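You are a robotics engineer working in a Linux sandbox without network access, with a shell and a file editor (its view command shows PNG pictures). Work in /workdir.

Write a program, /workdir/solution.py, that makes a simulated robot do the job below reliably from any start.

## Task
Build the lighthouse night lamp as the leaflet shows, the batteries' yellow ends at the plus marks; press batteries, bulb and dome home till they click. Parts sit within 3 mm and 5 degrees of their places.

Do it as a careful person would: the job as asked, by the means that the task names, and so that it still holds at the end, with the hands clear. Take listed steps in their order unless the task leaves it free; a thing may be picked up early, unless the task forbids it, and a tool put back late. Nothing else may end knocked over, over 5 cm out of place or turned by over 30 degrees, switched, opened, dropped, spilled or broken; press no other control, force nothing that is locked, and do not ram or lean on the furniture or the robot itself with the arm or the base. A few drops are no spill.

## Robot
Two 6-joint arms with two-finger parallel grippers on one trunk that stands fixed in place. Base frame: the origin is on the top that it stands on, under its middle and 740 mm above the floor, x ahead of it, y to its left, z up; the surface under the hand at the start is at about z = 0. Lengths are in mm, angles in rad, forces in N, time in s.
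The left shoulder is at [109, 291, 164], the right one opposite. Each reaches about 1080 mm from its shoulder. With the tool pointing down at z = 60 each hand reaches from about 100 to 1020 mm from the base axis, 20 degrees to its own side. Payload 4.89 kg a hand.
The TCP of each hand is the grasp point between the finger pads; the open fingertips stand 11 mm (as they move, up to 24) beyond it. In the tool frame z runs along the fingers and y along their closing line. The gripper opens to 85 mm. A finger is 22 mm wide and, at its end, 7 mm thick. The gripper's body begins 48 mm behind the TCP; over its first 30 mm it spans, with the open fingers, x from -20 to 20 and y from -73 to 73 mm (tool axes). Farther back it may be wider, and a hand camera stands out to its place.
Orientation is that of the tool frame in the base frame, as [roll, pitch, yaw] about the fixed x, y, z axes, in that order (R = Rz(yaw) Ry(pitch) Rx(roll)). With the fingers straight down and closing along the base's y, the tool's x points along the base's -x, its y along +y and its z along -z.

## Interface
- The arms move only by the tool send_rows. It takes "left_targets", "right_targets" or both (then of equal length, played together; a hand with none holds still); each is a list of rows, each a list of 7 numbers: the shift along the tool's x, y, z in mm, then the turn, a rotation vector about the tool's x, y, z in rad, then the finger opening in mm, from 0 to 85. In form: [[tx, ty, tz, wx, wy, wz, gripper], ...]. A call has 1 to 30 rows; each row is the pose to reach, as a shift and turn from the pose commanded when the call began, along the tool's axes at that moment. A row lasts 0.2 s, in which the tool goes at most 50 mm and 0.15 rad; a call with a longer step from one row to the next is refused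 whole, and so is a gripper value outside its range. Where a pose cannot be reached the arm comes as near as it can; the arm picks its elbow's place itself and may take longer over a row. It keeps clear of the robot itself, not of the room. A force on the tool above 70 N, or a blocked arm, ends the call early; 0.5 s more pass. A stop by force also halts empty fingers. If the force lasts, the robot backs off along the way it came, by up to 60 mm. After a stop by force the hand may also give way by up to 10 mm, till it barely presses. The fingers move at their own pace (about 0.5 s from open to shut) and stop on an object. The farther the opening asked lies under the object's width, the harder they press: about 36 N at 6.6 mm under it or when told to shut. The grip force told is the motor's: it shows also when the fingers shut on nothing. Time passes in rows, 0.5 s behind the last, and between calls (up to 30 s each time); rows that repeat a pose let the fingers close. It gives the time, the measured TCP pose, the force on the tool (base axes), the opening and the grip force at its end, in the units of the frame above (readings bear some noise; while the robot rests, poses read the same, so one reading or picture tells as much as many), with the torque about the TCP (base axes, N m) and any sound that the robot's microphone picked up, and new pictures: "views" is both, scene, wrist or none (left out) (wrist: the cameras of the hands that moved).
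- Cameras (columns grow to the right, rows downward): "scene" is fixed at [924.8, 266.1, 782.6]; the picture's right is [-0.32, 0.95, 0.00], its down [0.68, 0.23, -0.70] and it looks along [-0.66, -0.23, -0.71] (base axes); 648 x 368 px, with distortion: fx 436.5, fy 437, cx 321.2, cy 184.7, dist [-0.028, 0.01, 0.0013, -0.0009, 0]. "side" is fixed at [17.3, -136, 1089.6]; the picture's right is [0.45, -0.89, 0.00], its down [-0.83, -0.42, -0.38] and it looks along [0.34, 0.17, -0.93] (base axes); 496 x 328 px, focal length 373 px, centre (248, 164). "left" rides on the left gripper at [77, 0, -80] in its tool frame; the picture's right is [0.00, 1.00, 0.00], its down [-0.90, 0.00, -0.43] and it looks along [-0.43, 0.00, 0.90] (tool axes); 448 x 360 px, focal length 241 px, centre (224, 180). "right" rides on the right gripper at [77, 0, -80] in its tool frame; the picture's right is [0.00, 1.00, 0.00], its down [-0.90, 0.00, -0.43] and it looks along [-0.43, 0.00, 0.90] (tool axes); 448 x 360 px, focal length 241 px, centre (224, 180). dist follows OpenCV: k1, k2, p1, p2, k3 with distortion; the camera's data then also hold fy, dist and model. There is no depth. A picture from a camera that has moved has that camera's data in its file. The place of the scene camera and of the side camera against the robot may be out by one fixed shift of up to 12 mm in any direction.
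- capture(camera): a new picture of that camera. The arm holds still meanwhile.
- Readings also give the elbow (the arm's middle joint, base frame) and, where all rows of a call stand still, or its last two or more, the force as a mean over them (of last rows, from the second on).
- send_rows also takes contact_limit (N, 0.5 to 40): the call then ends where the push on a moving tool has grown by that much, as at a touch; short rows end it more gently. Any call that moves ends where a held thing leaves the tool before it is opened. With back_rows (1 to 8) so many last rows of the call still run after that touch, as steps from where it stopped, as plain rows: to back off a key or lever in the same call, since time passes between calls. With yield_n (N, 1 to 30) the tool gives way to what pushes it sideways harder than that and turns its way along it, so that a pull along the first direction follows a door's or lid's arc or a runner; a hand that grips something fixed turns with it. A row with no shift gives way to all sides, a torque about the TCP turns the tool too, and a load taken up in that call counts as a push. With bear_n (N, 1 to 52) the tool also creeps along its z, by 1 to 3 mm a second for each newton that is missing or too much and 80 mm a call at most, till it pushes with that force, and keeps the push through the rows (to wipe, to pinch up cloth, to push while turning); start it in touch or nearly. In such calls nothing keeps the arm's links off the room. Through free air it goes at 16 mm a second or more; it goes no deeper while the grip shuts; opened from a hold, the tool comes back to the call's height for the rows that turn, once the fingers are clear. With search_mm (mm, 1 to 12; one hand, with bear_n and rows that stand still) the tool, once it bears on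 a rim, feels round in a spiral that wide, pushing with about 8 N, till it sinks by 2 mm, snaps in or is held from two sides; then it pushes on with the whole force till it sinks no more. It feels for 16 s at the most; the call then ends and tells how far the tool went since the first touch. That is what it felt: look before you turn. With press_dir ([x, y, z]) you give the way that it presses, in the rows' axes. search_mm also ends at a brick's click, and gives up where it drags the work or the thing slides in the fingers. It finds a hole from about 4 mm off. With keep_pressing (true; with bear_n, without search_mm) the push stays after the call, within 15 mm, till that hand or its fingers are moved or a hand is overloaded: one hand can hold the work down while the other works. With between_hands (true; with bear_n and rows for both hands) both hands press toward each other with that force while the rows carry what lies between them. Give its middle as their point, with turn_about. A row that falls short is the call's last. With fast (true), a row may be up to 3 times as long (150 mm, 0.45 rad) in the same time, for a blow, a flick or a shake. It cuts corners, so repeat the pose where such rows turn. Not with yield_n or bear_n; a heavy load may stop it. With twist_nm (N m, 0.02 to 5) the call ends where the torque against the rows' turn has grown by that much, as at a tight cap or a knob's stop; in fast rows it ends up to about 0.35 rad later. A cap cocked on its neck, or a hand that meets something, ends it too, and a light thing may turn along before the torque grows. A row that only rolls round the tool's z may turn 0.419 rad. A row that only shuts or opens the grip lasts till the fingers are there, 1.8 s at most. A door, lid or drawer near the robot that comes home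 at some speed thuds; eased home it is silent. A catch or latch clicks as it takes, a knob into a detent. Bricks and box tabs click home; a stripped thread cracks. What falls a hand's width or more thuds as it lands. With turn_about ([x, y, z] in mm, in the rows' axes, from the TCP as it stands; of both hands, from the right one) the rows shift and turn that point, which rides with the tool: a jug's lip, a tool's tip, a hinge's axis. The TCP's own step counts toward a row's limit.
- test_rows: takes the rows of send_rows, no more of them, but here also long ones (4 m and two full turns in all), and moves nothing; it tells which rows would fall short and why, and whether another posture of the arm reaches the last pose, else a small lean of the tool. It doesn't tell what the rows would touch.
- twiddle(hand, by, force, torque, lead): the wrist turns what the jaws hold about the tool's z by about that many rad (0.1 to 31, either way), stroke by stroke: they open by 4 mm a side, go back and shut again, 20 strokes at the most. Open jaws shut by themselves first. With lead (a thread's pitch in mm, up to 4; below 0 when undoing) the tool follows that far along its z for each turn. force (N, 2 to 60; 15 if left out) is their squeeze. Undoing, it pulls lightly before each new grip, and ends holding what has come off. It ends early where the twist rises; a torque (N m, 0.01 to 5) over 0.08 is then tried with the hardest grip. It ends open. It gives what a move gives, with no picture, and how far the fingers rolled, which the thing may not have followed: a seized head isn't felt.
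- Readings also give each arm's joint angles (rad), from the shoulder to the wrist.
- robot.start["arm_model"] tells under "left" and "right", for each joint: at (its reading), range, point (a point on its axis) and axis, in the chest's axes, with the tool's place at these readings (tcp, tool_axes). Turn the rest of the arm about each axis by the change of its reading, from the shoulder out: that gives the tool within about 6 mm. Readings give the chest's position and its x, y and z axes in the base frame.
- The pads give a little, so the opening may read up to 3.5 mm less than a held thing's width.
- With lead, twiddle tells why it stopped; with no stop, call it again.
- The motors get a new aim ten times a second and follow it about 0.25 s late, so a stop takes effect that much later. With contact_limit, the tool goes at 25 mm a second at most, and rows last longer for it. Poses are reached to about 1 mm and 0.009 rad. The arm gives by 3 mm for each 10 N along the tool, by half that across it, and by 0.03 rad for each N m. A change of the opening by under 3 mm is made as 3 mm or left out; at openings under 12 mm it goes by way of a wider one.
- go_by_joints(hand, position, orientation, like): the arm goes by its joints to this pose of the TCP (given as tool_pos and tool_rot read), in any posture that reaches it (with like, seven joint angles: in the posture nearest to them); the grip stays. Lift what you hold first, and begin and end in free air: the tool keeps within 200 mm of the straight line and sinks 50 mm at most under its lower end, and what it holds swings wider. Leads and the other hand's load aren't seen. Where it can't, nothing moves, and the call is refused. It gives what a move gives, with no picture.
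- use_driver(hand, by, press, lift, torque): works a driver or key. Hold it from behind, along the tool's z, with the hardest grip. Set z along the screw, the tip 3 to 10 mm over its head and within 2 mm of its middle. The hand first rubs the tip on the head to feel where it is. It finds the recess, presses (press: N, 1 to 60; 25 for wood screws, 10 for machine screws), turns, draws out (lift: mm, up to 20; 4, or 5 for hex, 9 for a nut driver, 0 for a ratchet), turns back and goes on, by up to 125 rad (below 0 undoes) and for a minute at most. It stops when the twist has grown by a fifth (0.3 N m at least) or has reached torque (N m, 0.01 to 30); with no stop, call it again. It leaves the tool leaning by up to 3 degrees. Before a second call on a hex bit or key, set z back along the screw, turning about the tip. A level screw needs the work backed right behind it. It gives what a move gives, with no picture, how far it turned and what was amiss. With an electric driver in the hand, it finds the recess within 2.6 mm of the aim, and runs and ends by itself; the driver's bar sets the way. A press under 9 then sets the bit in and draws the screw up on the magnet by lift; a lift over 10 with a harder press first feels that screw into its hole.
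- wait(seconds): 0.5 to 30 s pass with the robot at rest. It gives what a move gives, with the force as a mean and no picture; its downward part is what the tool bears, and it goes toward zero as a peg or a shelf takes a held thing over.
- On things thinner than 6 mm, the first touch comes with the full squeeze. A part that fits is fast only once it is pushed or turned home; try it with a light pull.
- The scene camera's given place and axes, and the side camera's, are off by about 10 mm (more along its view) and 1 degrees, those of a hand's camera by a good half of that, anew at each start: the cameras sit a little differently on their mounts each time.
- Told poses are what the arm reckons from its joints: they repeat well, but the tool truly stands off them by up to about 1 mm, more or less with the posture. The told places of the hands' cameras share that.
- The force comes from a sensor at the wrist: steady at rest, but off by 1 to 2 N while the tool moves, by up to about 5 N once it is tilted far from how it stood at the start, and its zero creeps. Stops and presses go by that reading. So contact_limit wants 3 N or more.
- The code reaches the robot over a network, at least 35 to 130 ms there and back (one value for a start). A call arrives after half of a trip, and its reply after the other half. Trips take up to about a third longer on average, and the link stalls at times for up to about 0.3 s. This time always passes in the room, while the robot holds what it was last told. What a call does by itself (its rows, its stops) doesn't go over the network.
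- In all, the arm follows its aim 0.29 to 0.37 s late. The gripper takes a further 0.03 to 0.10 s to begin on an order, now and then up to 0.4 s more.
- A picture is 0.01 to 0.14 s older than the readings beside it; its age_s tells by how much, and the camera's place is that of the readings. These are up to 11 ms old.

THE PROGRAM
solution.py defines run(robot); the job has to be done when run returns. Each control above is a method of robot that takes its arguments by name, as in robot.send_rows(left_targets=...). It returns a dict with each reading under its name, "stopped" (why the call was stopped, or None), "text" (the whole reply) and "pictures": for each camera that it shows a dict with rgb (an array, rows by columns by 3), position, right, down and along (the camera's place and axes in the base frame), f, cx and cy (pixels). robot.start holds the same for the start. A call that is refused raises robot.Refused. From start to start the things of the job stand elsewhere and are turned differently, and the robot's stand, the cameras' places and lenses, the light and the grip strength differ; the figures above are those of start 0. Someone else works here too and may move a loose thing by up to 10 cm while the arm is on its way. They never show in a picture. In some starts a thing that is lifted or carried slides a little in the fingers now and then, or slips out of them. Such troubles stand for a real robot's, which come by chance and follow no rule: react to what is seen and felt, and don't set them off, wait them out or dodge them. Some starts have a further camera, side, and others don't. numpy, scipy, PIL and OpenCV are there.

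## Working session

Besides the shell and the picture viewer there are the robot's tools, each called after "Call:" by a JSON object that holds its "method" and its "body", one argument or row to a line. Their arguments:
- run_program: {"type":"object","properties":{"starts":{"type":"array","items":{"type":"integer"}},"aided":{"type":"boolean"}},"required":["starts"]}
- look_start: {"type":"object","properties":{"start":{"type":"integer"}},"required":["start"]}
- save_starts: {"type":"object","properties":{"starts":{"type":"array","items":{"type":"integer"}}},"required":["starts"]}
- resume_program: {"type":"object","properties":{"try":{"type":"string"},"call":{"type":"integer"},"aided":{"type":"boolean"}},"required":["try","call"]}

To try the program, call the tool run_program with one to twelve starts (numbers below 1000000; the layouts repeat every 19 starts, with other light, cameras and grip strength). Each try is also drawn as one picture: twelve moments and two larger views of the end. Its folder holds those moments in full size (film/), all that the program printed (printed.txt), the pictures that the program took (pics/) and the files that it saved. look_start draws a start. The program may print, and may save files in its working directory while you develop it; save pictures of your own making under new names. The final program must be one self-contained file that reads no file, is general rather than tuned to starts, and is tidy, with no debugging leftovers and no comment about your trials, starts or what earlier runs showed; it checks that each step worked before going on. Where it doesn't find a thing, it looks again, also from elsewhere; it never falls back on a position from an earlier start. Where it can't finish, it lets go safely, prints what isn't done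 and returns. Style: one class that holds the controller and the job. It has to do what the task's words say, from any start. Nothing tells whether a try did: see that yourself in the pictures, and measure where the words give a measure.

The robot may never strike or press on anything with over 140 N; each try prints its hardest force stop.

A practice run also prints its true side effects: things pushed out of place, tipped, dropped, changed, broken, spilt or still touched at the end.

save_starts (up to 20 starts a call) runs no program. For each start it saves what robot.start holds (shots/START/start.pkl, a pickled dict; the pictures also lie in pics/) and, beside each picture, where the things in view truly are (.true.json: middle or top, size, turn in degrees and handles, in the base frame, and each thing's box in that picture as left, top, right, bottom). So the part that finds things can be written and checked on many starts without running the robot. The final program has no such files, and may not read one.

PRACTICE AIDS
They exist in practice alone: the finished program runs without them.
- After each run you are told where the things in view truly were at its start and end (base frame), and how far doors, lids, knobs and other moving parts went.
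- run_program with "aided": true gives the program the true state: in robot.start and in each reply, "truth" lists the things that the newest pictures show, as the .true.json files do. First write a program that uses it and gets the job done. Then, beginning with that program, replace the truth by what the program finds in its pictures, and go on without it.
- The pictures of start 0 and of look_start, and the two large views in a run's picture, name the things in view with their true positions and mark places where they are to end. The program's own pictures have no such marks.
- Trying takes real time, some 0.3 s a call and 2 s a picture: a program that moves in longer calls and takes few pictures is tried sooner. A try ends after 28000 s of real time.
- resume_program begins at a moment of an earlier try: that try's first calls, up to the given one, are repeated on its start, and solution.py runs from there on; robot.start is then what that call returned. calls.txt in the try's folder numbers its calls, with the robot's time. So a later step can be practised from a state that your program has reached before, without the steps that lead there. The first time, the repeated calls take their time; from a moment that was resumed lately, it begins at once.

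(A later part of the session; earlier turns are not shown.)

```bash
cd /workdir && cat src/40_vision.py src/45_search.py src/48_grips.py
```

```text
# ---------------------------------------------------------------------------- seeing


def likeness(colour, rgb):
    """How much pixels look like a colour: above 0 they pass for it, and 1 is a clear step."""
    red, green, blue = np.moveaxis(rgb, -1, 0) + 6
    total = red + green + blue
    if colour == "red":
        return ((red - green - 1.2 * np.maximum(green - blue, 0)) / total - 0.05) / 0.06
    if colour == "green":
        return ((green - np.maximum(red, blue)) / total - 0.01) / 0.04
    if colour == "yellow":
        return ((green - blue - 0.7 * np.maximum(red - green, 0)) / total - 0.085) / 0.05
    if colour == "blue":
        return ((blue - red) / total - 0.11) / 0.05
    if colour == "brown":
        return (red - blue) / total / 0.04
    tint = np.abs(red - blue) / total
    if colour == "white":
        return (np.log(blue / 70) - 2.5 * tint) / 0.15
    if colour == "glass":
        return (np.log(blue / 55) - 3.5 * np.abs(red - 0.9 * blue) / total) / 0.12
    if colour == "black":
        return (np.log(190 / np.maximum(red, blue)) - 1.5 * tint) / 0.15
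    return (0.085 - tint) / 0.04


def ramp(values):
    return np.clip(0.5 + 0.5 * values, 0, 1)


def project(view, points):
    """The pixels of points given in the camera's frame."""
    return points[:, :2] / np.maximum(points[:, 2:], 1) * view.focal + view.middle


def pixels_at(image, places):
    return cv2.remap(image, places.astype(np.float32), None, cv2.INTER_LINEAR, borderMode=cv2.BORDER_REPLICATE)


def cast(shape, origin, rays):
    """Where rays from one origin first meet a shape, in rays' lengths, and on which of its pieces."""
    if not len(shape.planes):
        return np.full(len(rays), np.inf), np.zeros(len(rays), int)
    slope = rays.astype(np.float32) @ shape.planes[:, :3].T
    reach = -(shape.planes @ np.append(origin, 1).astype(np.float32)) / np.where(slope == 0, 1e-9, slope)
    enter = np.maximum.reduceat(np.where(slope < 0, reach, -np.inf), shape.firsts, axis=1)
    leave = np.minimum.reduceat(np.where(slope < 0, np.inf, reach), shape.firsts, axis=1)
    enter[(enter > leave) | (leave < 0)] = np.inf
    return enter.min(1), shape.opaque[enter.argmin(1)]


def screened(view, points, others):
    """Which points of the base frame the robot or other things hide from a view."""
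    eye = view.camera[:3, 3]
    rays = points - eye
    lengths = np.linalg.norm(rays, axis=1)
    balls = view.balls[:, :3] - eye
    along = np.clip(unit(rays) @ balls.T, 0, lengths[:, None])
    hidden = ((balls ** 2).sum(1) - 2 * along * (unit(rays) @ balls.T) + along ** 2 < view.balls[:, 3] ** 2).any(1)
    for other in others + view.carried:
        middle = carry(other.frame, other.shape.middle) - eye
        nearest = np.clip(rays @ middle / lengths ** 2, 0, 1)[:, None] * rays
        near = ~hidden & (np.linalg.norm(nearest - middle, axis=1) < other.shape.radius)
        if near.any():
            reach = cast(other.shape, carry(inverse(other.frame), eye), rays[near] @ other.frame[:3, :3])[0]
            hidden[near] = (1 - reach) * lengths[near] > 2.5
    return hidden


def outline(shape, frame, view, others, fineness=11):
    """Points on the edges that a shape shows in a view, or None if it shows too few."""
    local = inverse(view.camera) @ frame
    middle = carry(local, shape.middle)
    if middle[2] < 30:
        return None
    corners = carry(local, shape.points)
    flat = project(view, corners).astype(np.float32)
    step = np.clip(shape.radius * view.focal / middle[2], 22, 55) / fineness
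    loops = [first + cv2.convexHull(flat[first:last], returnPoints=False)[:, 0] for first, last in shape.spans]
    starts, ends = np.concatenate(loops), np.concatenate([np.roll(loop, -1) for loop in loops])
    sides = flat[ends] - flat[starts]
    lengths = np.minimum(np.linalg.norm(sides, axis=1), 900) * (np.minimum(corners[starts, 2], corners[ends, 2]) > 20)
    marks = np.arange(step / 2, lengths.sum(), step)
    side = np.minimum(np.searchsorted(np.cumsum(lengths), marks), len(lengths) - 1)
    share = ((np.cumsum(lengths)[side] - marks) / (lengths[side] + 1e-9))[:, None]
    points = shape.points[starts[side]] * share + shape.points[ends[side]] * (1 - share)
    piece = np.repeat(np.arange(len(loops)), [len(loop) for loop in loops])[side]
    normals = unit(sides[side] @ np.array([[0.0, -1.0], [1.0, 0.0]]))
    seen = carry(local, points)
    places = project(view, seen)
    beside = np.column_stack([(places + 0.6 * normals - view.middle) / view.focal, np.ones(len(places))])
    reach, behind = cast(shape, inverse(local)[:3, 3], beside @ local[:3, :3])
    open_to_view = reach > seen[:, 2] - 1.5
    keep = open_to_view & np.all((places > 4) & (places < np.array(view.image.shape[1::-1]) - 5), axis=1)
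    if keep.sum() >= 8:
        keep[keep] = ~screened(view, carry(frame, points[keep]), others)
    if keep.sum() < 8:
        return None
    inner, outer = shape.colours[piece], np.where(np.isfinite(reach), shape.colours[behind], "")
    hollow = shape.hollow[piece]
    weights = np.where((inner == outer) | shape.faint[piece], 0.3, 1.0)
    return Record(points=points[keep], places=places[keep], normals=(normals * np.where(hollow, -1, 1)[:, None])[keep],
                  inner=inner[keep], outer=outer[keep], weights=weights[keep], view=view,
                  share=weights[keep].sum() / weights[open_to_view].sum())


def match(edges, reach):
    """Looks across each edge for the step of colour that it should show, up to so many pixels off."""
    offsets = np.arange(-np.ceil(reach) - 3, np.ceil(reach) + 3.1, 0.5)
    strip = pixels_at(edges.view.image, edges.places[:, None] + offsets[:, None] * edges.normals[:, None])
    change = strip[:, 5:-3] - strip[:, 3:-5]
    light = change.mean(-1, keepdims=True)
    steps = np.sqrt(light[..., 0] ** 2 + 1.5 * ((change - light) ** 2).sum(-1)) / (strip[:, 4:-4].mean(-1) + 40)
    inside, outside, offsets = strip[:, 1:-7], strip[:, 7:-1], offsets[4:-4]
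    fitting = np.ones_like(steps)
    for colour in set(edges.inner):
        chosen = edges.inner == colour
        ours, theirs = likeness(colour, inside[chosen]), likeness(colour, outside[chosen])
        stands_out = ramp(2 * (ours - theirs) - 0.4)
        stands_out[(edges.outer[chosen] == colour) | (colour in ("grey", "brown"))] = 1
        fitting[chosen] = ramp(ours + 0.5) * stands_out
    before, here, after = steps[:, :-2], steps[:, 1:-1], steps[:, 2:]
    merit = (here >= before) * (here > after) * fitting[:, 1:-1] * here ** 2 / (here ** 2 + 0.035 ** 2)
    best = (merit * np.sqrt(here) * np.exp(-0.5 * (offsets[1:-1] / (0.8 * reach)) ** 2)).argmax(1)
    row = np.arange(len(best))
    a, b, c = before[row, best], here[row, best], after[row, best]
    edges.offsets = offsets[1:-1][best] + np.clip(0.25 * (c - a) / (2 * b - a - c + 1e-9), -0.3, 0.3)
    edges.merits = merit[row, best]
    edges.goals = edges.places + edges.offsets[:, None] * edges.normals
    return edges


def pulls(edges, frame, camera, reach):
    """Each edge's miss in pixels, its weight, and how the miss changes as the point moves (base axes)."""
    view, seen = edges.view, carry(inverse(camera) @ frame, edges.points)
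    misses = ((project(view, seen) - edges.goals) * edges.normals).sum(1)
    slopes = np.column_stack([edges.normals, -(edges.normals * seen[:, :2]).sum(1) / seen[:, 2]]) * view.focal / seen[:, 2:]
    weights = edges.weights * edges.merits / (1 + (misses / (0.3 + 0.35 * reach)) ** 2) ** 2 / (0.5 + 0.2 * reach) ** 2
    return misses, weights, slopes @ camera[:3, :3].T


def support(edges):
    """The share of the edges that lie on a fitting step of colour."""
    return float(edges.weights @ (edges.merits * np.exp(-0.5 * (edges.offsets / 0.9) ** 2)) / edges.weights.sum())


def fit(shape, frame, views, others, slack, reaches=(6, 3, 2), axes=np.eye(3)):
    """Moves a shape from a first guess till its edges lie on those of the pictures.

    slack tells how far the guess may be off, along and about the three axes.
    """
    frame, moved, stiffness = frame.copy(), np.zeros(6), np.diag(1 / np.square(slack))
    for reach in reaches:
        found = [match(edges, reach) for edges in (outline(shape, frame, view, others) for view in views) if edges]
        for _ in range(3 if found else 0):
            middle, lhs, rhs = carry(frame, shape.middle), stiffness.copy(), stiffness @ moved
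            for edges in found:
                misses, weights, slopes = pulls(edges, frame, edges.view.camera, reach)
                rows = np.hstack([slopes @ axes, np.cross(carry(frame, edges.points) - middle, slopes) @ axes])
                lhs, rhs = lhs + 0.5 * rows.T @ (rows * weights[:, None]), rhs + 0.5 * rows.T @ (weights * misses)
            change = -np.linalg.solve(lhs, rhs)
            moved += change
            frame = shift(*(middle + axes @ change[:3])) @ turn(axes @ change[3:]) @ shift(*-middle) @ frame
    return judge(shape, frame, views, others)


def judge(shape, frame, views, others):
    """A pose with how well the pictures bear it out (score) and how much of it they show (shown)."""
    found = [match(edges, 2) for edges in (outline(shape, frame, view, others) for view in views) if edges]
    shown = sum(edges.share for edges in found)
    score = sum(support(edges) * edges.share for edges in found) / max(shown, 0.4)
    return Record(frame=frame, score=score, shown=shown)


def mount_camera(shape, frame, views, lens, others, slack):
    """Fits a hand camera's mount together with the place and heading of a shape that stands level."""
    stiffness, moved = np.diag(1 / np.square([*slack, 12, 12, 15, 0.03, 0.03, 0.03])), np.zeros(9)
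    for reach in (22, 16, 12, 8, 5, 3, 2, 2):
        for view in views:
            view.camera = view.tool @ lens
        found = [match(edges, reach) for edges in (outline(shape, frame, view, others) for view in views) if edges]
        for _ in range(4):
            lhs, rhs = stiffness.copy(), stiffness @ moved
            for edges in found:
                camera, points = edges.view.tool @ lens, carry(frame, edges.points)
                misses, weights, slopes = pulls(edges, frame, camera, reach)
                rows = np.hstack([slopes[:, :2], np.cross(points - frame[:3, 3], slopes)[:, 2:], -slopes @ camera[:3, :3],
                                  -np.cross(points - camera[:3, 3], slopes) @ camera[:3, :3]])
                lhs, rhs = lhs + rows.T @ (rows * weights[:, None]), rhs + rows.T @ (weights * misses)
            change = -np.linalg.solve(lhs, rhs)
            moved += change
            frame = shift(change[0], change[1], 0) @ frame @ turn(Z * change[2])
            lens = lens @ shift(*change[3:6]) @ turn(change[6:])
    for view in views:
        view.camera = view.tool @ lens
    return frame, lens


# ---------------------------------------------------------------------------- finding things

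WORK_LOW, WORK_HIGH = np.array([-20.0, -640.0]), np.array([640.0, 640.0])


def ground(base, points):
    """The height at which a part rests on the table, the board, the base or in the bulb's holder."""
    local = carry(inverse(base), points)[..., :2]
    x, y = np.moveaxis(np.abs(local), -1, 0)
    island = 6.4 * ((x < 125) & (y < 85)) + 13.6 * ((x < 106) & (y < 72))
    return BOARD_TOP * ((x < 390) & (y < 140)) + island + HOLDER_SEAT * (np.linalg.norm(local - HOLDER_AT, axis=-1) < 6)


def on_table(base, points):
    local = carry(inverse(base), points)
    return (np.abs(local[..., 0]) < 545) & (np.abs(local[..., 1] + 20) < 330)


def covered(view, things):
    """Which pixels of a picture some things cover."""
    mask = np.zeros(view.image.shape[:2], np.uint8)
    for thing in things:
        corners = carry(inverse(view.camera) @ thing.frame, thing.shape.points)
        for first, last in thing.shape.spans:
            ahead = corners[first:last][corners[first:last, 2] > 5]
            if len(ahead) > 2:
                cv2.fillConvexPoly(mask, cv2.convexHull(np.clip(project(view, ahead), -9999, 9999).astype(np.int32)), 1)
    return mask


def spots(kind, view, base, others, low=WORK_LOW, high=WORK_HIGH):
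    """Places where a view shows a patch of a kind's colour and about its size, as (strength, place)."""
    hidden, balls = covered(view, others), carry(inverse(view.camera), view.balls[:, :3])
    for pixel, depth, radius in zip(project(view, balls), balls[:, 2], view.balls[:, 3]):
        if depth > 1.5 * radius:
            cv2.circle(hidden, np.clip(pixel, -9999, 9999).astype(int).tolist(), int(radius * view.focal / depth), 1, -1)
    free, board = cv2.dilate(hidden, np.ones((5, 5))) == 0, covered(view, [Record(shape=BOARD_SHAPE, frame=base)]) > 0
    like = likeness(kind.colour, cv2.blur(view.image, (2, 2))).astype(np.float32)
    usual = np.zeros_like(like)
    for top in (board, ~board):
        usual[top] = np.median(like[top & free]) if (top & free).any() else 0
    patches = np.clip(like - cv2.dilate(usual, np.ones((5, 5))) - 0.6, 0, 4) * ramp(like) * free
    cell, girth = 3.0, np.median(kind.size)
    grid = np.stack(np.meshgrid(np.arange(low[0], high[0], cell), np.arange(low[1], high[1], cell), [0.0]), -1)[:, :, 0]
    grid[..., 2] = (min(girth, kind.size[2]) + BOARD_TOP) / 2
    seen = carry(inverse(view.camera), grid)
    places = project(view, seen.reshape(-1, 3)).reshape(*grid.shape[:2], 2)
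    inside = np.all((places > 0) & (places < view.image.shape[1::-1]), axis=-1) & (seen[..., 2] > 40) & on_table(base, grid)
    patches = pixels_at(patches, places) * inside
    patches -= cv2.morphologyEx(patches, cv2.MORPH_OPEN, np.ones((int(1.6 * girth / cell + 4),) * 2))
    response = cv2.GaussianBlur(patches, (0, 0), 0.38 * girth / cell)
    peaks = (response == cv2.dilate(response, np.ones((int(0.6 * girth / cell + 2),) * 2))) & (response > 0.25) & inside
    return list(zip(response[peaks] * np.minimum(1, 420 / seen[peaks][:, 2]), grid[peaks]))


def showing(views, point, radius, others, most=3):
    """The views that show most of a ball, and from nearest."""
    probes, ranked = point + radius * np.array([0 * X, X, -X, Y, -Y, Z / 2]), []
    for view in views:
        seen = carry(inverse(view.camera), probes)
        pixels = project(view, seen)
        good = (seen[:, 2] > 40) & np.all((pixels > 4) & (pixels < np.array(view.image.shape[1::-1]) - 4), axis=1)
        share = np.mean(good & ~screened(view, probes, others)) if good.any() else 0
        if share >= 0.5:
            ranked.append((np.linalg.norm(seen[0]) / share ** 2, view))
    ranked.sort(key=lambda entry: entry[0])
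    return [view for cost, view in ranked[:most] if cost < 1.8 * ranked[0][0]]


def scale_of(view, point):
    """How many pixels a mm spans at a point."""
    return view.focal / max(carry(inverse(view.camera), point)[2], 40)


def slope_field(view, colour, blur):
    """For each pixel, the direction in which a picture grows more like a colour."""
    if (colour, blur) not in view.fields:
        like = cv2.GaussianBlur(likeness(colour, view.image).astype(np.float32), (0, 0), 0.8 * blur)
        slope = np.dstack(np.gradient(like)[::-1]) * blur
        near = ramp(cv2.dilate(like, np.ones((4 * blur + 1,) * 2)) + 0.5)
        view.fields[colour, blur] = slope * (near / np.sqrt((slope ** 2).sum(-1) + 0.1))[..., None]
    return view.fields[colour, blur]


def sweep(shape, frame, views, spread):
    """Slides a shape over the level to where its edges suit the pictures best: (merit, pose)."""
    scales = [scale_of(view, carry(frame, shape.middle)) for view in views]
    steps = np.linspace(-spread, spread, 2 * int(spread * min(max(scales), 0.9) / 2) + 3)
    moves = np.array([(x, y, 0) for x in steps for y in steps])
    merits = np.zeros(len(moves))
    for view, scale in zip(views, scales):
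        edges = outline(shape, frame, view, [], 6)
        for colour in set(edges.inner) - {"grey", "brown"} if edges else ():
            chosen = (edges.inner == colour) & (edges.outer != colour)
            if chosen.any():
                seen = carry(inverse(view.camera) @ frame, edges.points[chosen]) + (moves @ view.camera[:3, :3])[:, None]
                places = project(view, seen.reshape(-1, 3)).reshape(len(moves), -1, 2)
                slopes = pixels_at(slope_field(view, colour, int(scale / 0.9 + 0.6) or 1), places)
                inward = -edges.normals[chosen] * edges.weights[chosen, None] * edges.share / edges.weights.sum()
                merits += np.einsum("mpk,pk->m", slopes, inward)
    return merits.max(), shift(*moves[merits.argmax()]) @ frame


def guesses(kind, point, base, rests):
    """Poses in which a part may lie about a point: at rest on the level, or leaning off the board's edge."""
    local, size = carry(inverse(base), point), kind.size.max()
    beyond = np.abs(local[:2]) - (390, 140)
    levels = set(ground(base, point + 12 * np.array([X, -X, Y, -Y])))
    edges = np.flatnonzero((beyond > -12) & (beyond < 0.6 * size) & (beyond[::-1] < 15))
    for rest in rests:
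        upright = abs(rest[2, 2]) > 0.99
        span = 360 if not upright else 360 / kind.folds if kind.folds else 1
        for angle in np.arange(0, span, 12 if size > 70 else 18):
            lying = turn(Z * angle * DEG) @ rest
            yield from (shift(point[0], point[1], level) @ lying for level in levels)
            for k, lean in itertools.product(edges, (0.22,) if size > 45 else (0.25, 0.5)):
                axis, height = np.cross(Z, base[:3, k] * np.sign(local[k])), carry(rest, kind.centre)[2]
                yield shift(point[0], point[1], height + 5) @ turn(axis * lean) @ shift(0, 0, -height) @ lying


def spot_fit(kind, point, views, base, others, rests, spread):
    """The best pose of a part near a point."""
    swept = sorted((sweep(kind.shape, guess, views[:2], spread) for guess in guesses(kind, point, base, rests)),
                   key=lambda entry: -entry[0])
    wide = 5 * max(0.8, scale_of(views[0], point))
    return max((fit(kind.shape, frame, views, others, [4, 4, 1.5, 0.07, 0.07, 0.2], (wide, 0.6 * wide, 2, 2))
                for _, frame in swept[:4]), key=lambda found: found.score)


def candidates(kind, views, base, others, rests, wanted, **region):
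    """Poses in which the views may show parts of some kind, the best first."""
    size, found, tried = kind.size.max(), [], []
    for _, point in sorted((s for view in views for s in spots(kind, view, base, others, **region)), key=lambda s: -s[0]):
        sure = [carry(f.frame, kind.centre) for f in found if f.score > 0.62 and f.shown > 0.9]
        if len(sure) >= wanted or len(tried) >= 45:
            break
        chosen = showing(views, point, 0.4 * size, others)
        if chosen and all(np.linalg.norm((point - other)[:2]) > 4 + 0.2 * size for other in tried + sure):
            tried.append(point)
            found.append(spot_fit(kind, point, chosen, base, others, rests, 8 + 0.25 * size))
            found = [f for f in found if not any(g.score > f.score and overlap(kind, f.frame, kind, g.frame) for g in found)]
    return sorted(found, key=lambda f: -f.score)


def contains(kind, frame, points):
    """Whether any of some points lies inside a part."""
    return min(distance_to(solid, points).min() for solid in placed(frame, kind.solids)) < 0


def overlap(kind, frame, other, other_frame):
    """Whether two parts could not both be where they are thought to be."""
    return contains(other, other_frame, carry(frame, np.vstack([kind.centre, (kind.centre + kind.skin[::7, :3]) / 2])))


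def settle(kind, frame, views, base, others, spread=3.0):
    """Fits a part that lies loose; if it may be at rest on the level, it is taken to be so (rest tells how)."""
    wide = max(3.0, 1.5 * spread * scale_of(views[0], frame[:3, 3]))
    free = fit(kind.shape, frame, views, others, [spread, spread, 2, 0.15, 0.15, 0.2], (wide, 0.6 * wide, 3, 2, 2))
    middle = carry(free.frame, kind.centre)
    level = ground(base, middle)
    free.rest = None
    # The pictures tell little about how a small round part leans.
    lean, margin = (14 * DEG, 0.2) if kind.size.max() < 30 else (8 * DEG, 0.07)
    for number, rest in enumerate(kind.rests):
        if kind.folds in (0, 4) and number:
            spun = free.frame @ turn(Z * (np.arctan2(*free.frame[2, 1::-1]) - np.arctan2(*rest[2, 1::-1]))) \
                if abs(rest[2, 2]) < 0.99 else free.frame
        else:
            spun = max((free.frame @ turn(Z * np.pi * k) for k in range(1 + (kind.folds == 2))), key=lambda f: f[2, :3] @ rest[2, :3])
        height = level + carry(rest, kind.centre)[2]
        if angle_between(spun[2, :3], rest[2, :3]) < lean and abs(middle[2] - height) < 4:
            flat = shift(middle[0], middle[1], height) @ swing(spun[:3, :3] @ rest[2, :3], Z) @ shift(*-middle) @ spun
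            found = fit(kind.shape, flat, views, others, [3, 3, 1e-3, 1e-4, 1e-4, 0.2], (3, 2, 2))
            if found.score > free.score - margin:
                found.rest = number
                return found
            if angle_between(spun[2, :3], rest[2, :3]) < 4 * DEG and abs(middle[2] - height) < 2.2:
                free.rest = number
    return free


def end_over_end(kind, frame):
    return frame @ shift(0, 0, kind.size[2]) @ turn(Y * np.pi)


def way_up(kind, frame, up):
    """A pose with its top end toward some direction, if the part looks the same from both ends."""
    return end_over_end(kind, frame) if kind.name == "tube" and frame[:3, 2] @ up < 0 else frame


def toppling(base, point):
    """Where the top of a thing points that stands, or has fallen off the nearest edge of the board."""
    local = carry(inverse(base), point)[:2]
    edge = np.argmax(np.abs(local) - (390, 140))
    return 2 * Z + base[:3, edge] * np.sign(local[edge])


def fit_in_hand(kind, frame, view):
    """Fits a held part: as it was gripped, else slid along the fingers, else tipped between them."""
    axes, middle = view.tool[:3, :3], carry(frame, kind.centre)
    roll = 0.08 if kind.folds == 4 and abs(axes[:, 2] @ frame[:3, 2]) > 0.95 else 0.01
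    best = Record(**vars(fit(kind.shape, frame, [view], [], [0.5, 0.3, 0.6, 0.01, 0.015, roll], (4, 3, 2), axes)), slid=False)
    for enough, margin, step, tilts, slack in ((0.72, 0.1, 2, (0,), [0.3, 0.3, 1.5, 0.01, 0.01, roll]),
                                               (0.48, 0.25, 4, (0, 0.15, -0.15, 0.3, -0.3), [1, 0.3, 2, 0.01, 0.08, roll])):
        if best.score < enough:
            starts = [shift(*(middle + axes[:, 2] * along)) @ turn(axes[:, 1] * tilt) @ shift(*-middle) @ frame
                      for along in range(-12, 13, step) for tilt in tilts]
            found = max((fit(kind.shape, start, [view], [], slack, (4, 3, 2), axes) for start in starts),
                        key=lambda f: f.score - 0.012 * np.linalg.norm(carry(f.frame, kind.centre) - middle))
            if found.score > best.score + margin:
                best = Record(**vars(found), slid=True)
    return best


def misfit(kind, frame, goal):
    """How far a part is from a pose: aside, above, and in angle."""
    way = carry(frame, kind.centre) - carry(goal, kind.centre)
    angle = angle_between(frame[:3, 2], goal[:3, 2])
    if kind.folds == 2:
        angle = max(angle, abs(wrap(yaw_of(inverse(goal) @ frame), np.pi)))
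    return Record(aside=np.hypot(way[0], way[1]), above=way[2], angle=angle)


def find_base(views):
    """The base's pose from the plate's blue, or None."""
    points = []
    for view in views:
        rows, columns = np.nonzero(cv2.erode(np.uint8(likeness("blue", view.image) > 2.2), np.ones((2, 2))))
        rays = np.column_stack([(np.column_stack([columns, rows]) - view.middle) / view.focal, np.ones(len(rows))])
        rays = rays @ view.camera[:3, :3].T
        points.append(view.camera[:3, 3] + rays * ((BOARD_TOP + 6.4 - view.camera[2, 3]) / np.minimum(rays[:, 2:], -0.1)))
    cells = np.histogram2d(*np.vstack(points)[:, 1::-1].T, [np.arange(a, b, 4.0) for a, b in zip(WORK_LOW[::-1], WORK_HIGH[::-1])])[0]
    best = (0, None)
    for yaw in np.arange(0, 180, 4) * DEG:
        stencil = np.stack(np.meshgrid(*[np.arange(-160, 161, 4.0)] * 2, [0]), -1)[:, :, 0] @ turn(Z * yaw)[:3, :3]
        plate = (np.abs(stencil[..., 0]) < 125) & (np.abs(stencil[..., 1]) < 85)
        land = (np.abs(stencil[..., 0]) < 95) & (np.abs(stencil[..., 1]) < 62)
        merits = cv2.filter2D(np.float32(cells > 0), -1, np.float32(plate * 1.3 - land * 2.0 - 0.3), borderType=cv2.BORDER_CONSTANT)
        row, column = np.unravel_index(merits.argmax(), merits.shape)
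        if merits.max() > best[0]:
            best = (merits.max(), shift(*(WORK_LOW + 4.0 * np.array([column, row]) + 2), BOARD_TOP) @ turn(Z * yaw))
    if best[0] < 120:
        return None
    found = [fit(BASE_SHAPE, best[1] @ turn(Z * flip), views, [], [15, 15, 12, 0.03, 0.03, 0.06], (12, 8, 5, 3, 2))
             for flip in (0, np.pi)]
    frame = max(found, key=lambda f: f.score).frame
    return shift(frame[0, 3], frame[1, 3], BOARD_TOP) @ turn(Z * yaw_of(frame))


def find_leaflet(views, base):
    """The pose of the leaflet, which stands behind the board and leans back."""
    guess = base @ shift(0, 169, -BOARD_TOP) @ turn(Z * np.pi / 2) @ turn(Y * 26.5 * DEG)
    sheet = shape_of([slab("white", (0, 2), (-210, 210), (0, 297))])
    tried = [fit(sheet, shift(*base[:3, 0] * aside) @ guess, views, [], [12, 25, 0.1, 0.003, 0.003, 0.04], (14, 9, 5, 3, 2))
             for aside in range(-75, 76, 25)]
    return max(tried, key=lambda found: found.score)


# ---------------------------------------------------------------------------- ways to hold things

STEEPEST = 63 * DEG
SPINS = [turn(Z * angle * DEG) for angle in range(0, 360, 15)]


def levelled(kind, frame):
    """A pose of a round part, spun about its axis so that its y is level."""
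    if kind.folds not in (0, 4) or abs(frame[2, 2]) > (0.9 if kind.folds else 0.9999):
        return frame
    return frame @ turn(Z * np.arctan2(frame[2, 1], frame[2, 0]))


def alike(kind, frame):
    """All poses in which a part looks as it does in this one."""
    return [levelled(kind, frame) @ spin for spin in (SPINS[::len(SPINS) // kind.folds] if kind.folds else SPINS)]


def awkwardness(tool):
    """A cost for a tool that leans or closes askew; infinite if it leans too far."""
    lean = np.arccos(np.clip(-tool[2, 2], -1, 1))
    return np.inf if lean > STEEPEST or abs(tool[2, 1]) > 0.35 else (lean / 0.6) ** 2 + 0.5 * lean + 6 * abs(tool[2, 1])


def grips_on(kind, frame, skews):
    """Ways to take a part as it lies, each with the tool's pose in the part's frame (local) and a cost.

    With a skew the fingers come down turned by that angle, and their closing turns the part square to them.
    """
    for number, (height, width, line) in enumerate(kind.grips if skews == (0,) else kind.grips[:1]):
        for closing in [spin[:3, 1] for spin in SPINS] if line is None else (line, -line):
            for tilt in np.arange(0, 360, 15) * DEG:
                along = carry(turn(closing * tilt), X if closing[2] else -Z)
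                axes = pose(np.column_stack([np.cross(closing, along), closing, along]))
                cost = awkwardness(frame @ axes) + (1.0 if line is Z else 0.15 * number)
                lean = (frame @ axes)[2, 0]
                for inset, skew in itertools.product((11, 8.5, 7, 5.5, 4), skews) if np.isfinite(cost) else ():
                    # A leaning finger reaches lowest with one corner of its pad.
                    corner = np.sign(lean) * (PAD_HALF_WIDTH - inset) * (abs(lean) > 0.2)
                    span = width * np.cos(skew) + min(kind.size[2], 2 * PAD_HALF_WIDTH + width) * abs(np.sin(skew))
                    for aside in {0, corner, *((6.5, -6.5) if inset < 6 else ())}:
                        yield Record(local=shift(0, 0, height) @ axes @ shift(aside, 0, inset - fingertip(width)), width=width,
                                     span=span, skew=skew, cost=cost + 0.08 * (11 - inset) + 0.06 * abs(aside) + abs(skew))


def grip_pose(kind, frame, grip):
    """Where the tool has to be for a grip on a part."""
    middle = carry(frame, kind.centre)
    return shift(*middle) @ turn(Z * grip.skew) @ shift(*-middle) @ frame @ grip.local
```

```bash
cd /workdir && cat src/50_looking.py src/60_motion.py
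```

```text
# ---------------------------------------------------------------------------- the job

SURE, LIKELY = 0.6, 0.42
LOOKOUTS = np.array([(390, -370, 10), (170, -170, 10), (230, 380, 10)])
HOVER, BACK = 45.0, 55.0
# Where a part is tried round its seat: across the fingers' closing line and along it.
PROBES = [(0, 0), (1, 0), (-1, 0), (0, 1), (0, -1), (2, 0), (0, 0), (-2, 0), (1, 1), (-1, -1), (1, -1), (-1, 1),
          (3, 0), (-3, 0), (2, 1.2), (-2, -1.2), (2, -1.2), (-2, 1.2), (0.5, 2), (-0.5, -2)]


class LampBuilder:
    """Finds the kit's parts with the hand cameras and puts the lamp together."""

    def __init__(self, robot):
        self.robot, self.reading = robot, robot.start
        self.opening = {side: OPEN for side in SIDES}
        self.gain = {side: np.ones(3, np.float32) for side in SIDES}
        self.lens = {}
        for side in SIDES:
            shot = robot.start["pictures"][side]
            camera = pose(np.column_stack([shot["right"], shot["down"], shot["along"]]), shot["position"])
            self.lens[side] = inverse(self.tool(side)) @ pose(Rotation.from_matrix(camera[:3, :3]).as_matrix(), camera[:3, 3])
        self.base = self.leaflet = self.holder = self.held = None
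        self.parts = [Record(kind=kind, shape=kind.shape, frame=None, rest=None, place=None, near=None, pointed=0 * Z,
                             staged=False, doubtful=False, clicked=False, presses=0, attempts=0)
                      for kind in KIT for _ in kind.places]
        self.shunned, self.heard_click, self.attempts, self.bumps = [], False, 0, 0
        self.dev_init() #DEV

    # ------------------------------------------------------------------------ what is where

    def lying(self, without=None):
        """The parts whose places are known and that no hand holds."""
        return [part for part in self.parts
                if part.frame is not None and part is not without and not (self.held and self.held.part is part)]

    def known(self, without=None):
        """The things that may hide others."""
        fixed = [Record(shape=BASE_SHAPE, frame=self.base), Record(shape=LEAFLET_SHAPE, frame=self.leaflet)]
        return fixed + self.lying(without)

    def obstacles(self, without=None):
        if self.base is None:
            return [block((250, -700, 0), (800, 700, 270))]
        solids = placed(self.base, ROOM_SOLIDS + BOARD_SOLIDS + BASE_SOLIDS) + placed(self.leaflet, LEAFLET_SOLIDS)
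        return solids + [solid for part in self.lying(without) for solid in placed(part.frame, part.kind.solids)]

    def load(self, side):
        """What a hand holds, as balls in the tool frame."""
        if not self.held or self.held.side != side:
            return np.zeros((0, 4))
        points = carry(self.held.local, self.held.part.kind.skin[::3, :3])
        return np.column_stack([points, np.ones(len(points))])

    # ------------------------------------------------------------------------ looking

    def picture(self, side):
        """A view from a hand's camera, with the parts of the robot that may stand in it."""
        self.send(side, [self.tool(side)], views="wrist")
        shot, tool, hand = self.reading["pictures"][side], self.tool(side), hand_balls(self.width(side))
        hand = hand[(hand[:, 0] < 30) & (hand[:, 2] > -110)]
        balls = [MAST, self.body_balls(OTHER[side]), self.body_balls(side)[:np.sum(LINK_OF < 4)],
                 np.column_stack([carry(tool, hand[:, :3]), hand[:, 3] + 1.2])]
        balls += [beads(SHOULDER * flip * [1, 1, 0], SHOULDER * flip, 7, 70) for flip in MIRROR.values()]
        image = cv2.GaussianBlur(shot["rgb"].astype(np.float32), (0, 0), 0.6) * self.gain[side]
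        view = Record(image=image, side=side, tool=tool, camera=tool @ self.lens[side], focal=shot["f"],
                      middle=np.array([shot["cx"], shot["cy"]]) - 0.5, balls=np.vstack(balls), fields={}, carried=[])
        self.dev_view(view, shot) #DEV
        return view

    def get_bearings(self, side):
        """Finds the base, and with it how one hand's camera sits and what it takes for grey; gives the views."""
        views, rough = [], None
        for y in (0, 220, -220):
            views += filter(None, [self.look_at((300, y, 20), 400, 75 * DEG, sides=[side], screens=False)])
            rough = find_base(views) if views else None
            if rough is not None:
                break
        if rough is None:
            raise RuntimeError("the lamp's base is nowhere to be seen")
        if self.base is None:
            self.base, self.leaflet = rough, find_leaflet(views, rough).frame
        for azimuth, distance, elevation in ((180, 215, 65), (90, 235, 60), (270, 190, 75)):
            views.append(self.look_at(carry(rough, 16 * Z), distance, elevation * DEG, sides=[side], azimuth=azimuth * DEG))
        for spot in LOOKOUTS:
            views.append(self.look_at(spot * MIRROR[side], 330, 78 * DEG, sides=[side], screens=False))
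        views = list(filter(None, views))
        self.base, self.lens[side] = mount_camera(BASE_SHAPE, rough, views, self.lens[side], [], [20, 20, 0.1])
        if judge(BASE_SHAPE, self.base, views, []).score < LIKELY:
            raise RuntimeError(f"the {side} hand's camera does not show the base clearly")
        rock = carry(self.base, [(x, y, ISLAND_TOP) for x in range(-30, 0, 5) for y in range(-40, 60, 8)])
        grey = np.median(np.vstack([pixels_at(view.image, project(view, carry(inverse(view.camera), rock))[None])[0]
                                    for view in showing(views, rock.mean(0), 40, [])]), 0)
        self.gain[side] = np.float32(grey.mean() / grey)
        for view in views:
            view.image *= self.gain[side]
        return views

    def identify(self, views, least, tumbled=False, **region):
        """Looks for the parts whose places are not known; tells whether all are known now."""
        for kind in KIT:
            missing = [part for part in self.parts if part.kind is kind and part.frame is None]
            rests = kind.rests if tumbled else [kind.rests[k] for k in kind.usual]
            found = candidates(kind, views, self.base, self.known(), rests, len(missing), **region) if missing else []
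            for candidate in found:
                if missing and candidate.score >= least and self.has_room(kind, candidate.frame):
                    part = missing.pop()
                    up = toppling(self.base, candidate.frame[:3, 3]) + 4 * part.pointed
                    part.frame, part.rest = way_up(kind, candidate.frame, up), None
                    self.dev_part('found', part, candidate) #DEV
        return all(part.frame is not None for part in self.parts)

    def has_room(self, kind, frame, without=None):
        """Whether a part could be in a pose; of built parts, which nest, only its middle has to keep out."""
        middle = carry(frame, kind.centre)
        taken = any(overlap(kind, frame, part.kind, part.frame) if part.place is None else
                    part.kind.name not in ("bulb", "house") and contains(part.kind, part.frame, middle)
                    for part in self.lying(without))
        return on_table(self.base, middle) and not taken

    def comb(self, views):
        """Looks over the whole table from nearer, till all parts are known."""
        rows = [[(x, y, 10) for y in range(-480, 481, 160)][::1 - 2 * (k % 2)] for k, x in enumerate((140, 300, 450))]
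        for spot in itertools.chain(*rows):
            view = self.look_at(spot, 240, 72 * DEG, screens=False)
            if view:
                views.append(view)
                if self.identify([view], SURE, tumbled=True):
                    return True
        return self.identify(views, LIKELY, tumbled=True)

    def survey(self):
        """Finds the base, the leaflet and all parts."""
        for side in SIDES:
            self.line(side, shift(0, 0, max(0, 380 - self.tool(side)[2, 3])) @ self.tool(side), 42)
        views = self.get_bearings("left") + self.get_bearings("right")
        self.leaflet, place = find_leaflet(views, self.base).frame, shift(*HOLDER_AT, 0)
        seen = showing(views, (self.base @ place)[:3, 3], 9, self.known(), 4)
        found = fit(HOLDER_SHAPE, self.base @ place, seen, [], [3, 3, 1e-3, 1e-4, 1e-4, 1e-4], (4, 3, 2))
        self.say('holder', round(found.score, 2), len(seen), (inverse(self.base) @ found.frame)[:3, 3].round(1), self.base[:3, 3].round(1), round(np.degrees(yaw_of(self.base)), 2)) #DEV
        self.holder = Record(shape=HOLDER_SHAPE, frame=found.frame, place=inverse(self.base) @ found.frame)
        return self.identify(views, SURE) or self.identify(views, LIKELY) or self.comb(views)

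    def seek(self, part, near):
        """Finds a part that is no longer where it was."""
        part.pointed = 0 * Z if part.frame is None else part.frame[:3, 2]
        part.frame, views = None, []
        region = dict(low=np.maximum(near[:2] - 190, WORK_LOW), high=np.minimum(near[:2] + 190, WORK_HIGH))
        for elevation in (78, 62, 62):
            view = self.look_at((near[0], near[1], 15), 290, elevation * DEG, unlike=views, screens=False)
            views += [view] if view else []
            if view and self.identify(views, SURE if len(views) < 3 else LIKELY, tumbled=True, **region):
                return
        if not self.comb(views) and part.frame is None:
            raise RuntimeError(f"the {part.kind.name} is nowhere to be seen")

    def refit(self, part, views, thorough):
        """Brings a loose part's pose up to date; tells whether the views show it about there."""
        kind, others = part.kind, self.known(part)
        starts = [part.frame]
        if thorough:
            starts.append(spot_fit(kind, carry(part.frame, kind.centre), views, self.base, others, kind.rests, 12).frame)
        found = max((settle(kind, start, views, self.base, others) for start in starts),
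                    key=lambda f: f.score * min(1, f.shown) * self.has_room(kind, f.frame, part) + 0.04 * (f.rest is not None))
        self.dev_part('refit' if thorough else '', part, found, views) #DEV
        if found.score < LIKELY or not self.has_room(kind, found.frame, part):
            return False
        part.frame, part.rest = way_up(kind, found.frame, part.frame[:3, 2]), found.rest
        return True

    def locate(self, part):
        """Finds exactly how a loose part and its neighbours lie now; gives the views of it."""
        for _ in range(4):
            if part.frame is None:
                self.seek(part, self.base[:3, 3] if part.near is None else part.near)
            middle, views = carry(part.frame, part.kind.centre), []
            for elevation in (64, 48):
                view = self.look_at(middle, 110 + 0.9 * part.kind.size.max(), elevation * DEG, unlike=views, without=part)
                views += [view] if view else []
            if views and self.refit(part, views, True):
                if self.check_neighbours(part, views):
                    return views
            else:
                self.seek(part, middle)
        raise RuntimeError(f"the {part.kind.name} cannot be made out")

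    def check_neighbours(self, part, views):
        """Follows up the loose parts near one; tells whether they all were where they were thought to be."""
        for other in self.lying(part):
            middle = carry(other.frame, other.kind.centre)
            if other.place is None and np.linalg.norm(middle - part.frame[:3, 3]) < 150:
                seen = showing(views, middle, 0.4 * other.kind.size.max(), self.known(other))
                if seen and judge(other.shape, other.frame, seen, self.known(other)).shown > 0.8 \
                        and not (self.refit(other, seen, False) or self.refit(other, seen, True)):
                    self.seek(other, middle)
                    return np.linalg.norm(carry(other.frame, other.kind.centre) - middle) < 10
        return True

    # ------------------------------------------------------------------------ moving

    def tool(self, side):
        angles = Rotation.from_euler("xyz", self.reading[side + "_tool_rot"])
        return pose(angles.as_matrix(), self.reading[side + "_tool_pos"])

    def joints(self, side):
        return np.delete(self.reading[side + "_joint angles"], 2)

    def width(self, side):
        return self.reading[side + "_gripper_width"]

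    def rows(self, side, poses):
        """Poses of the base frame as rows; the turns run on past a half turn."""
        now, rows, last = self.tool(side), [], np.zeros(3)
        for goal in poses:
            spin = turn_between(now, goal)
            last = min(spin, spin - 2 * np.pi * unit(spin), key=lambda v: np.linalg.norm(v - last))
            rows.append([*carry(inverse(now), goal[:3, 3]).tolist(), *last.tolist(), self.opening[side]])
        return {side + "_targets": rows}

    def send(self, side, poses, opening=None, **options):
        """Plays poses as the rows of one call; gives the reason if it was stopped."""
        if opening is not None:
            self.opening[side] = float(np.clip(opening, 0, OPEN))
        try:
            self.reading = self.robot.send_rows(**self.rows(side, poses), **options)
        except self.robot.Refused as refusal:
            self.say('REFUSED', refusal) #DEV
            return str(refusal)
        self.heard_click |= bool(re.search(r"heard:.*(snap|click)", self.reading["text"]))
        self.dev_call(side, options) #DEV
        return self.reading["stopped"]

    def in_reach(self, side, poses):
        """Asks the robot whether it would follow these poses."""
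        try:
            answer = self.robot.test_rows(**self.rows(side, poses))["text"]
        except self.robot.Refused:
            return True
        if "fall short" in answer: self.dev_short(side, poses, answer) #DEV
        return "fall short" not in answer

    def play(self, side, poses, stride=42.0, **options):
        """Follows a fine string of poses in rows as long as allowed; gives the reason if it was stopped."""
        rows, last = [], self.tool(side)
        for here, then in zip(poses, list(poses[1:]) + [None]):
            if then is None or np.linalg.norm(then[:3, 3] - last[:3, 3]) > stride \
                    or np.linalg.norm(turn_between(last, then)) > 0.13:
                rows.append(here)
                last = here
        for first in range(0, len(rows), 22):
            batch = rows[first:first + 22]
            stopped = self.send(side, batch, **options)
            if stopped:
                return stopped
            miss = inverse(self.tool(side)) @ batch[-1]
            if np.linalg.norm(miss[:3, 3]) > 7 or np.trace(miss[:3, :3]) < 1 + 2 * np.cos(0.02):
                return "fell short"
        return None

    def line(self, side, goal, stride=25.0, **options):
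        return self.play(side, glide(self.tool(side), goal, min(stride / 3, 4.0))[1:], stride, **options)

    def trim(self, side, goal):
        """Takes out what a move has left of its error."""
        for _ in range(3):
            now = self.tool(side)
            if np.linalg.norm(now[:3, 3] - goal[:3, 3]) < 0.45:
                break
            self.send(side, [pose(now[:3, :3], goal[:3, 3])])

    def set_fingers(self, side, opening):
        self.send(side, [self.tool(side)] * 2, opening)

    def body_balls(self, side):
        """The whole of one arm as balls in the base frame."""
        tools, arm = arm_at(side, self.joints(side))
        hand = np.vstack([hand_balls(self.width(side)), self.load(side)])
        return np.vstack([np.column_stack([arm[0], ARM_RADII]), np.column_stack([carry(tools[0], hand[:, :3]), hand[:, 3]])])

    def scene(self, side, without=None, parked=True):
        """What one arm must keep clear of, with the other arm where it parks or where it is."""
        other = OTHER[side]
        if parked:
            tools, arm = arm_at(other, PARKED)
            hand = beads(carry(tools[0], (0, 0, -120)), tools[0][:3, 3], 3, 100)
            balls = np.vstack([np.column_stack([arm[0], ARM_RADII]), hand])
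        else:
            balls = self.body_balls(other)
        return Record(solids=self.obstacles(without), arm=balls)

    def route(self, side, goal, scene, spare):
        """Postures that lead to the goal posture with room to spare, or None."""
        start, opening, load = self.joints(side), self.width(side), self.load(side)
        room = np.minimum([14, spare], clearance(side, [start, goal], opening, scene, load).min(0) - 1.5)

        def passable(a, b):
            way = between(a, b)
            return all(np.all(clearance(side, way[k::4], opening, scene, load) >= room) for k in (2, 0, 1, 3) if len(way) > k)

        if passable(start, goal):
            return [start, goal]
        ends = arm_at(side, [start, goal])[0]
        for height in (130, 190, 260, 340, 430):
            for back in (0, 70):
                vias = []
                for end in ends:
                    place = (end @ shift(0, 0, -back))[:3, 3]
                    vias.append(joints_for(side, pose(end[:3, :3], (place[0], place[1], max(place[2], height)))))
                for chosen in (vias[:1], vias[1:], vias):
                    path = [start, *chosen, goal]
                    if all(q is not None for q in chosen) and all(passable(a, b) for a, b in zip(path, path[1:])):
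                        return path
        return grow_path(start, goal, passable)

    def travel(self, side, goal):
        """Takes an arm to a posture through free air; tells whether it got there."""
        if goal is not PARKED:
            self.park(OTHER[side])
        scene = self.scene(side, parked=False)
        for spare in (4, 25):
            path = self.route(side, goal, scene, spare)
            if path is None:
                continue
            legs = [between(a, b, 0.005) for a, b in zip(path, path[1:]) if np.abs(a - b).max() > 0.004]
            if legs and clearance(side, np.vstack(legs)[::12], self.width(side), scene)[:, 1].min() < 25:
                marks = np.vstack([leg[np.linspace(0, len(leg) - 1, 28 // len(legs) + 1).astype(int)[1:]] for leg in legs])
                if not self.in_reach(side, arm_at(side, marks)[0]):
                    continue
            for leg in legs:
                stopped = self.play(side, arm_at(side, leg)[0][1:])
                if stopped:
                    if re.search("force|blocked", stopped):
                        self.recoil(side, leg)
                    return False
            return np.abs(self.joints(side) - goal).max() < 0.04
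        self.say('  no route', side, self.joints(side).round(2), goal.round(2)) #DEV
        return False

    def recoil(self, side, leg):
        """Goes back along a way on which the arm has met something."""
        here = np.abs(leg - self.joints(side)).max(1).argmin()
        self.play(side, arm_at(side, leg[max(0, here - 70):here + 1][::-1])[0], 20)
        self.bumps += 1
        if self.bumps > 2:
            raise RuntimeError("the arms keep meeting something that the cameras have not shown")

    def park(self, side):
        if np.abs(self.joints(side) - PARKED).max() > 0.04 and not any(self.travel(side, PARKED) for _ in range(3)):
            raise RuntimeError(f"the {side} arm cannot get out of the way")

    def effort(self, side, joints):
        """A measure of how long it takes to get to a posture."""
        way = np.abs(joints - self.joints(side)) * [1, 1, 1, 0.6, 0.6, 0.35]
        return way.max() + 0.8 * (np.abs(self.joints(OTHER[side]) - PARKED).max() > 0.04)

    def vantages(self, target, distance, elevation, sides=SIDES, azimuth=None, unlike=(), without=None, screens=True):
        """Postures from which a hand's camera has a free sight of a point, the best first."""
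        found = []
        for side, far, tilt, around in itertools.product(sides, (1, 1.25, 1.6), (0, 12, -12, 25, -25), range(0, 360, 15)):
            if not 25 * DEG <= elevation + tilt * DEG <= 91 * DEG:
                continue
            camera = viewpoint(target, distance * far, around * DEG, elevation + tilt * DEG)
            joints = joints_for(side, camera @ inverse(self.lens[side]))
            if joints is not None:
                cost = 0.5 * self.effort(side, joints) + 3 * (far - 1) + abs(tilt) / 35
                cost += sum(4 * max(0.0, 0.8 - angle_between(camera[:3, 2], view.camera[:3, 2])) for view in unlike)
                cost += 0 if azimuth is None else 2 * abs(wrap(around * DEG - azimuth))
                found.append((cost, side, joints, camera[:3, 3]))
        scenes = {side: self.scene(side) for side in sides}
        walls = COLUMN["left"] + COLUMN["right"]
        if screens:
            walls = walls + [solid for solid in self.obstacles(without) if top_of(solid) > target[2] + 8]
        share = np.linspace(0.12, 0.95, 25)
        for room in (14, 2):
            for _, side, joints, eye in sorted(found, key=lambda f: f[0]):
                gaps = clearance(side, joints, OPEN, scenes[side])[0]
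                if gaps[0] >= 15 and gaps[1] >= room and not self.is_shunned(side, arm_at(side, joints)[0][0]):
                    sight, spread = target + share[:, None] * (eye - target), 20 * (1 - share)
                    balls = np.vstack([MAST, np.column_stack([arm_at(side, joints)[1][0], ARM_RADII])])
                    if np.all((cdist(sight, balls[:, :3]) - balls[:, 3]).min(1) > spread) \
                            and all(np.all(distance_to(solid, sight) > 0.6 * spread) for solid in walls):
                        yield side, joints

    def is_shunned(self, side, tool):
        """Whether a pose is much like one that the arm could not get to."""
        return any(side == other and np.linalg.norm(tool[:3, 3] - bad[:3, 3]) < 45 and np.linalg.norm(turn_between(tool, bad)) < 0.33
                   for other, bad in self.shunned)

    def look_at(self, target, distance, elevation, **wishes):
        """Takes a picture of a point; None if no hand can get a sight of it."""
        choices = (choice for more in ({}, {"screens": False})
                   for choice in self.vantages(np.array(target, float), distance, elevation, **{**wishes, **more}))
        for side, joints in itertools.islice(choices, 12):
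            if self.travel(side, joints):
                if self.width(side) < OPEN - 5:
                    self.set_fingers(side, OPEN)
                return self.picture(side)
            self.shunned.append((side, arm_at(side, joints)[0][0]))
        return None
```

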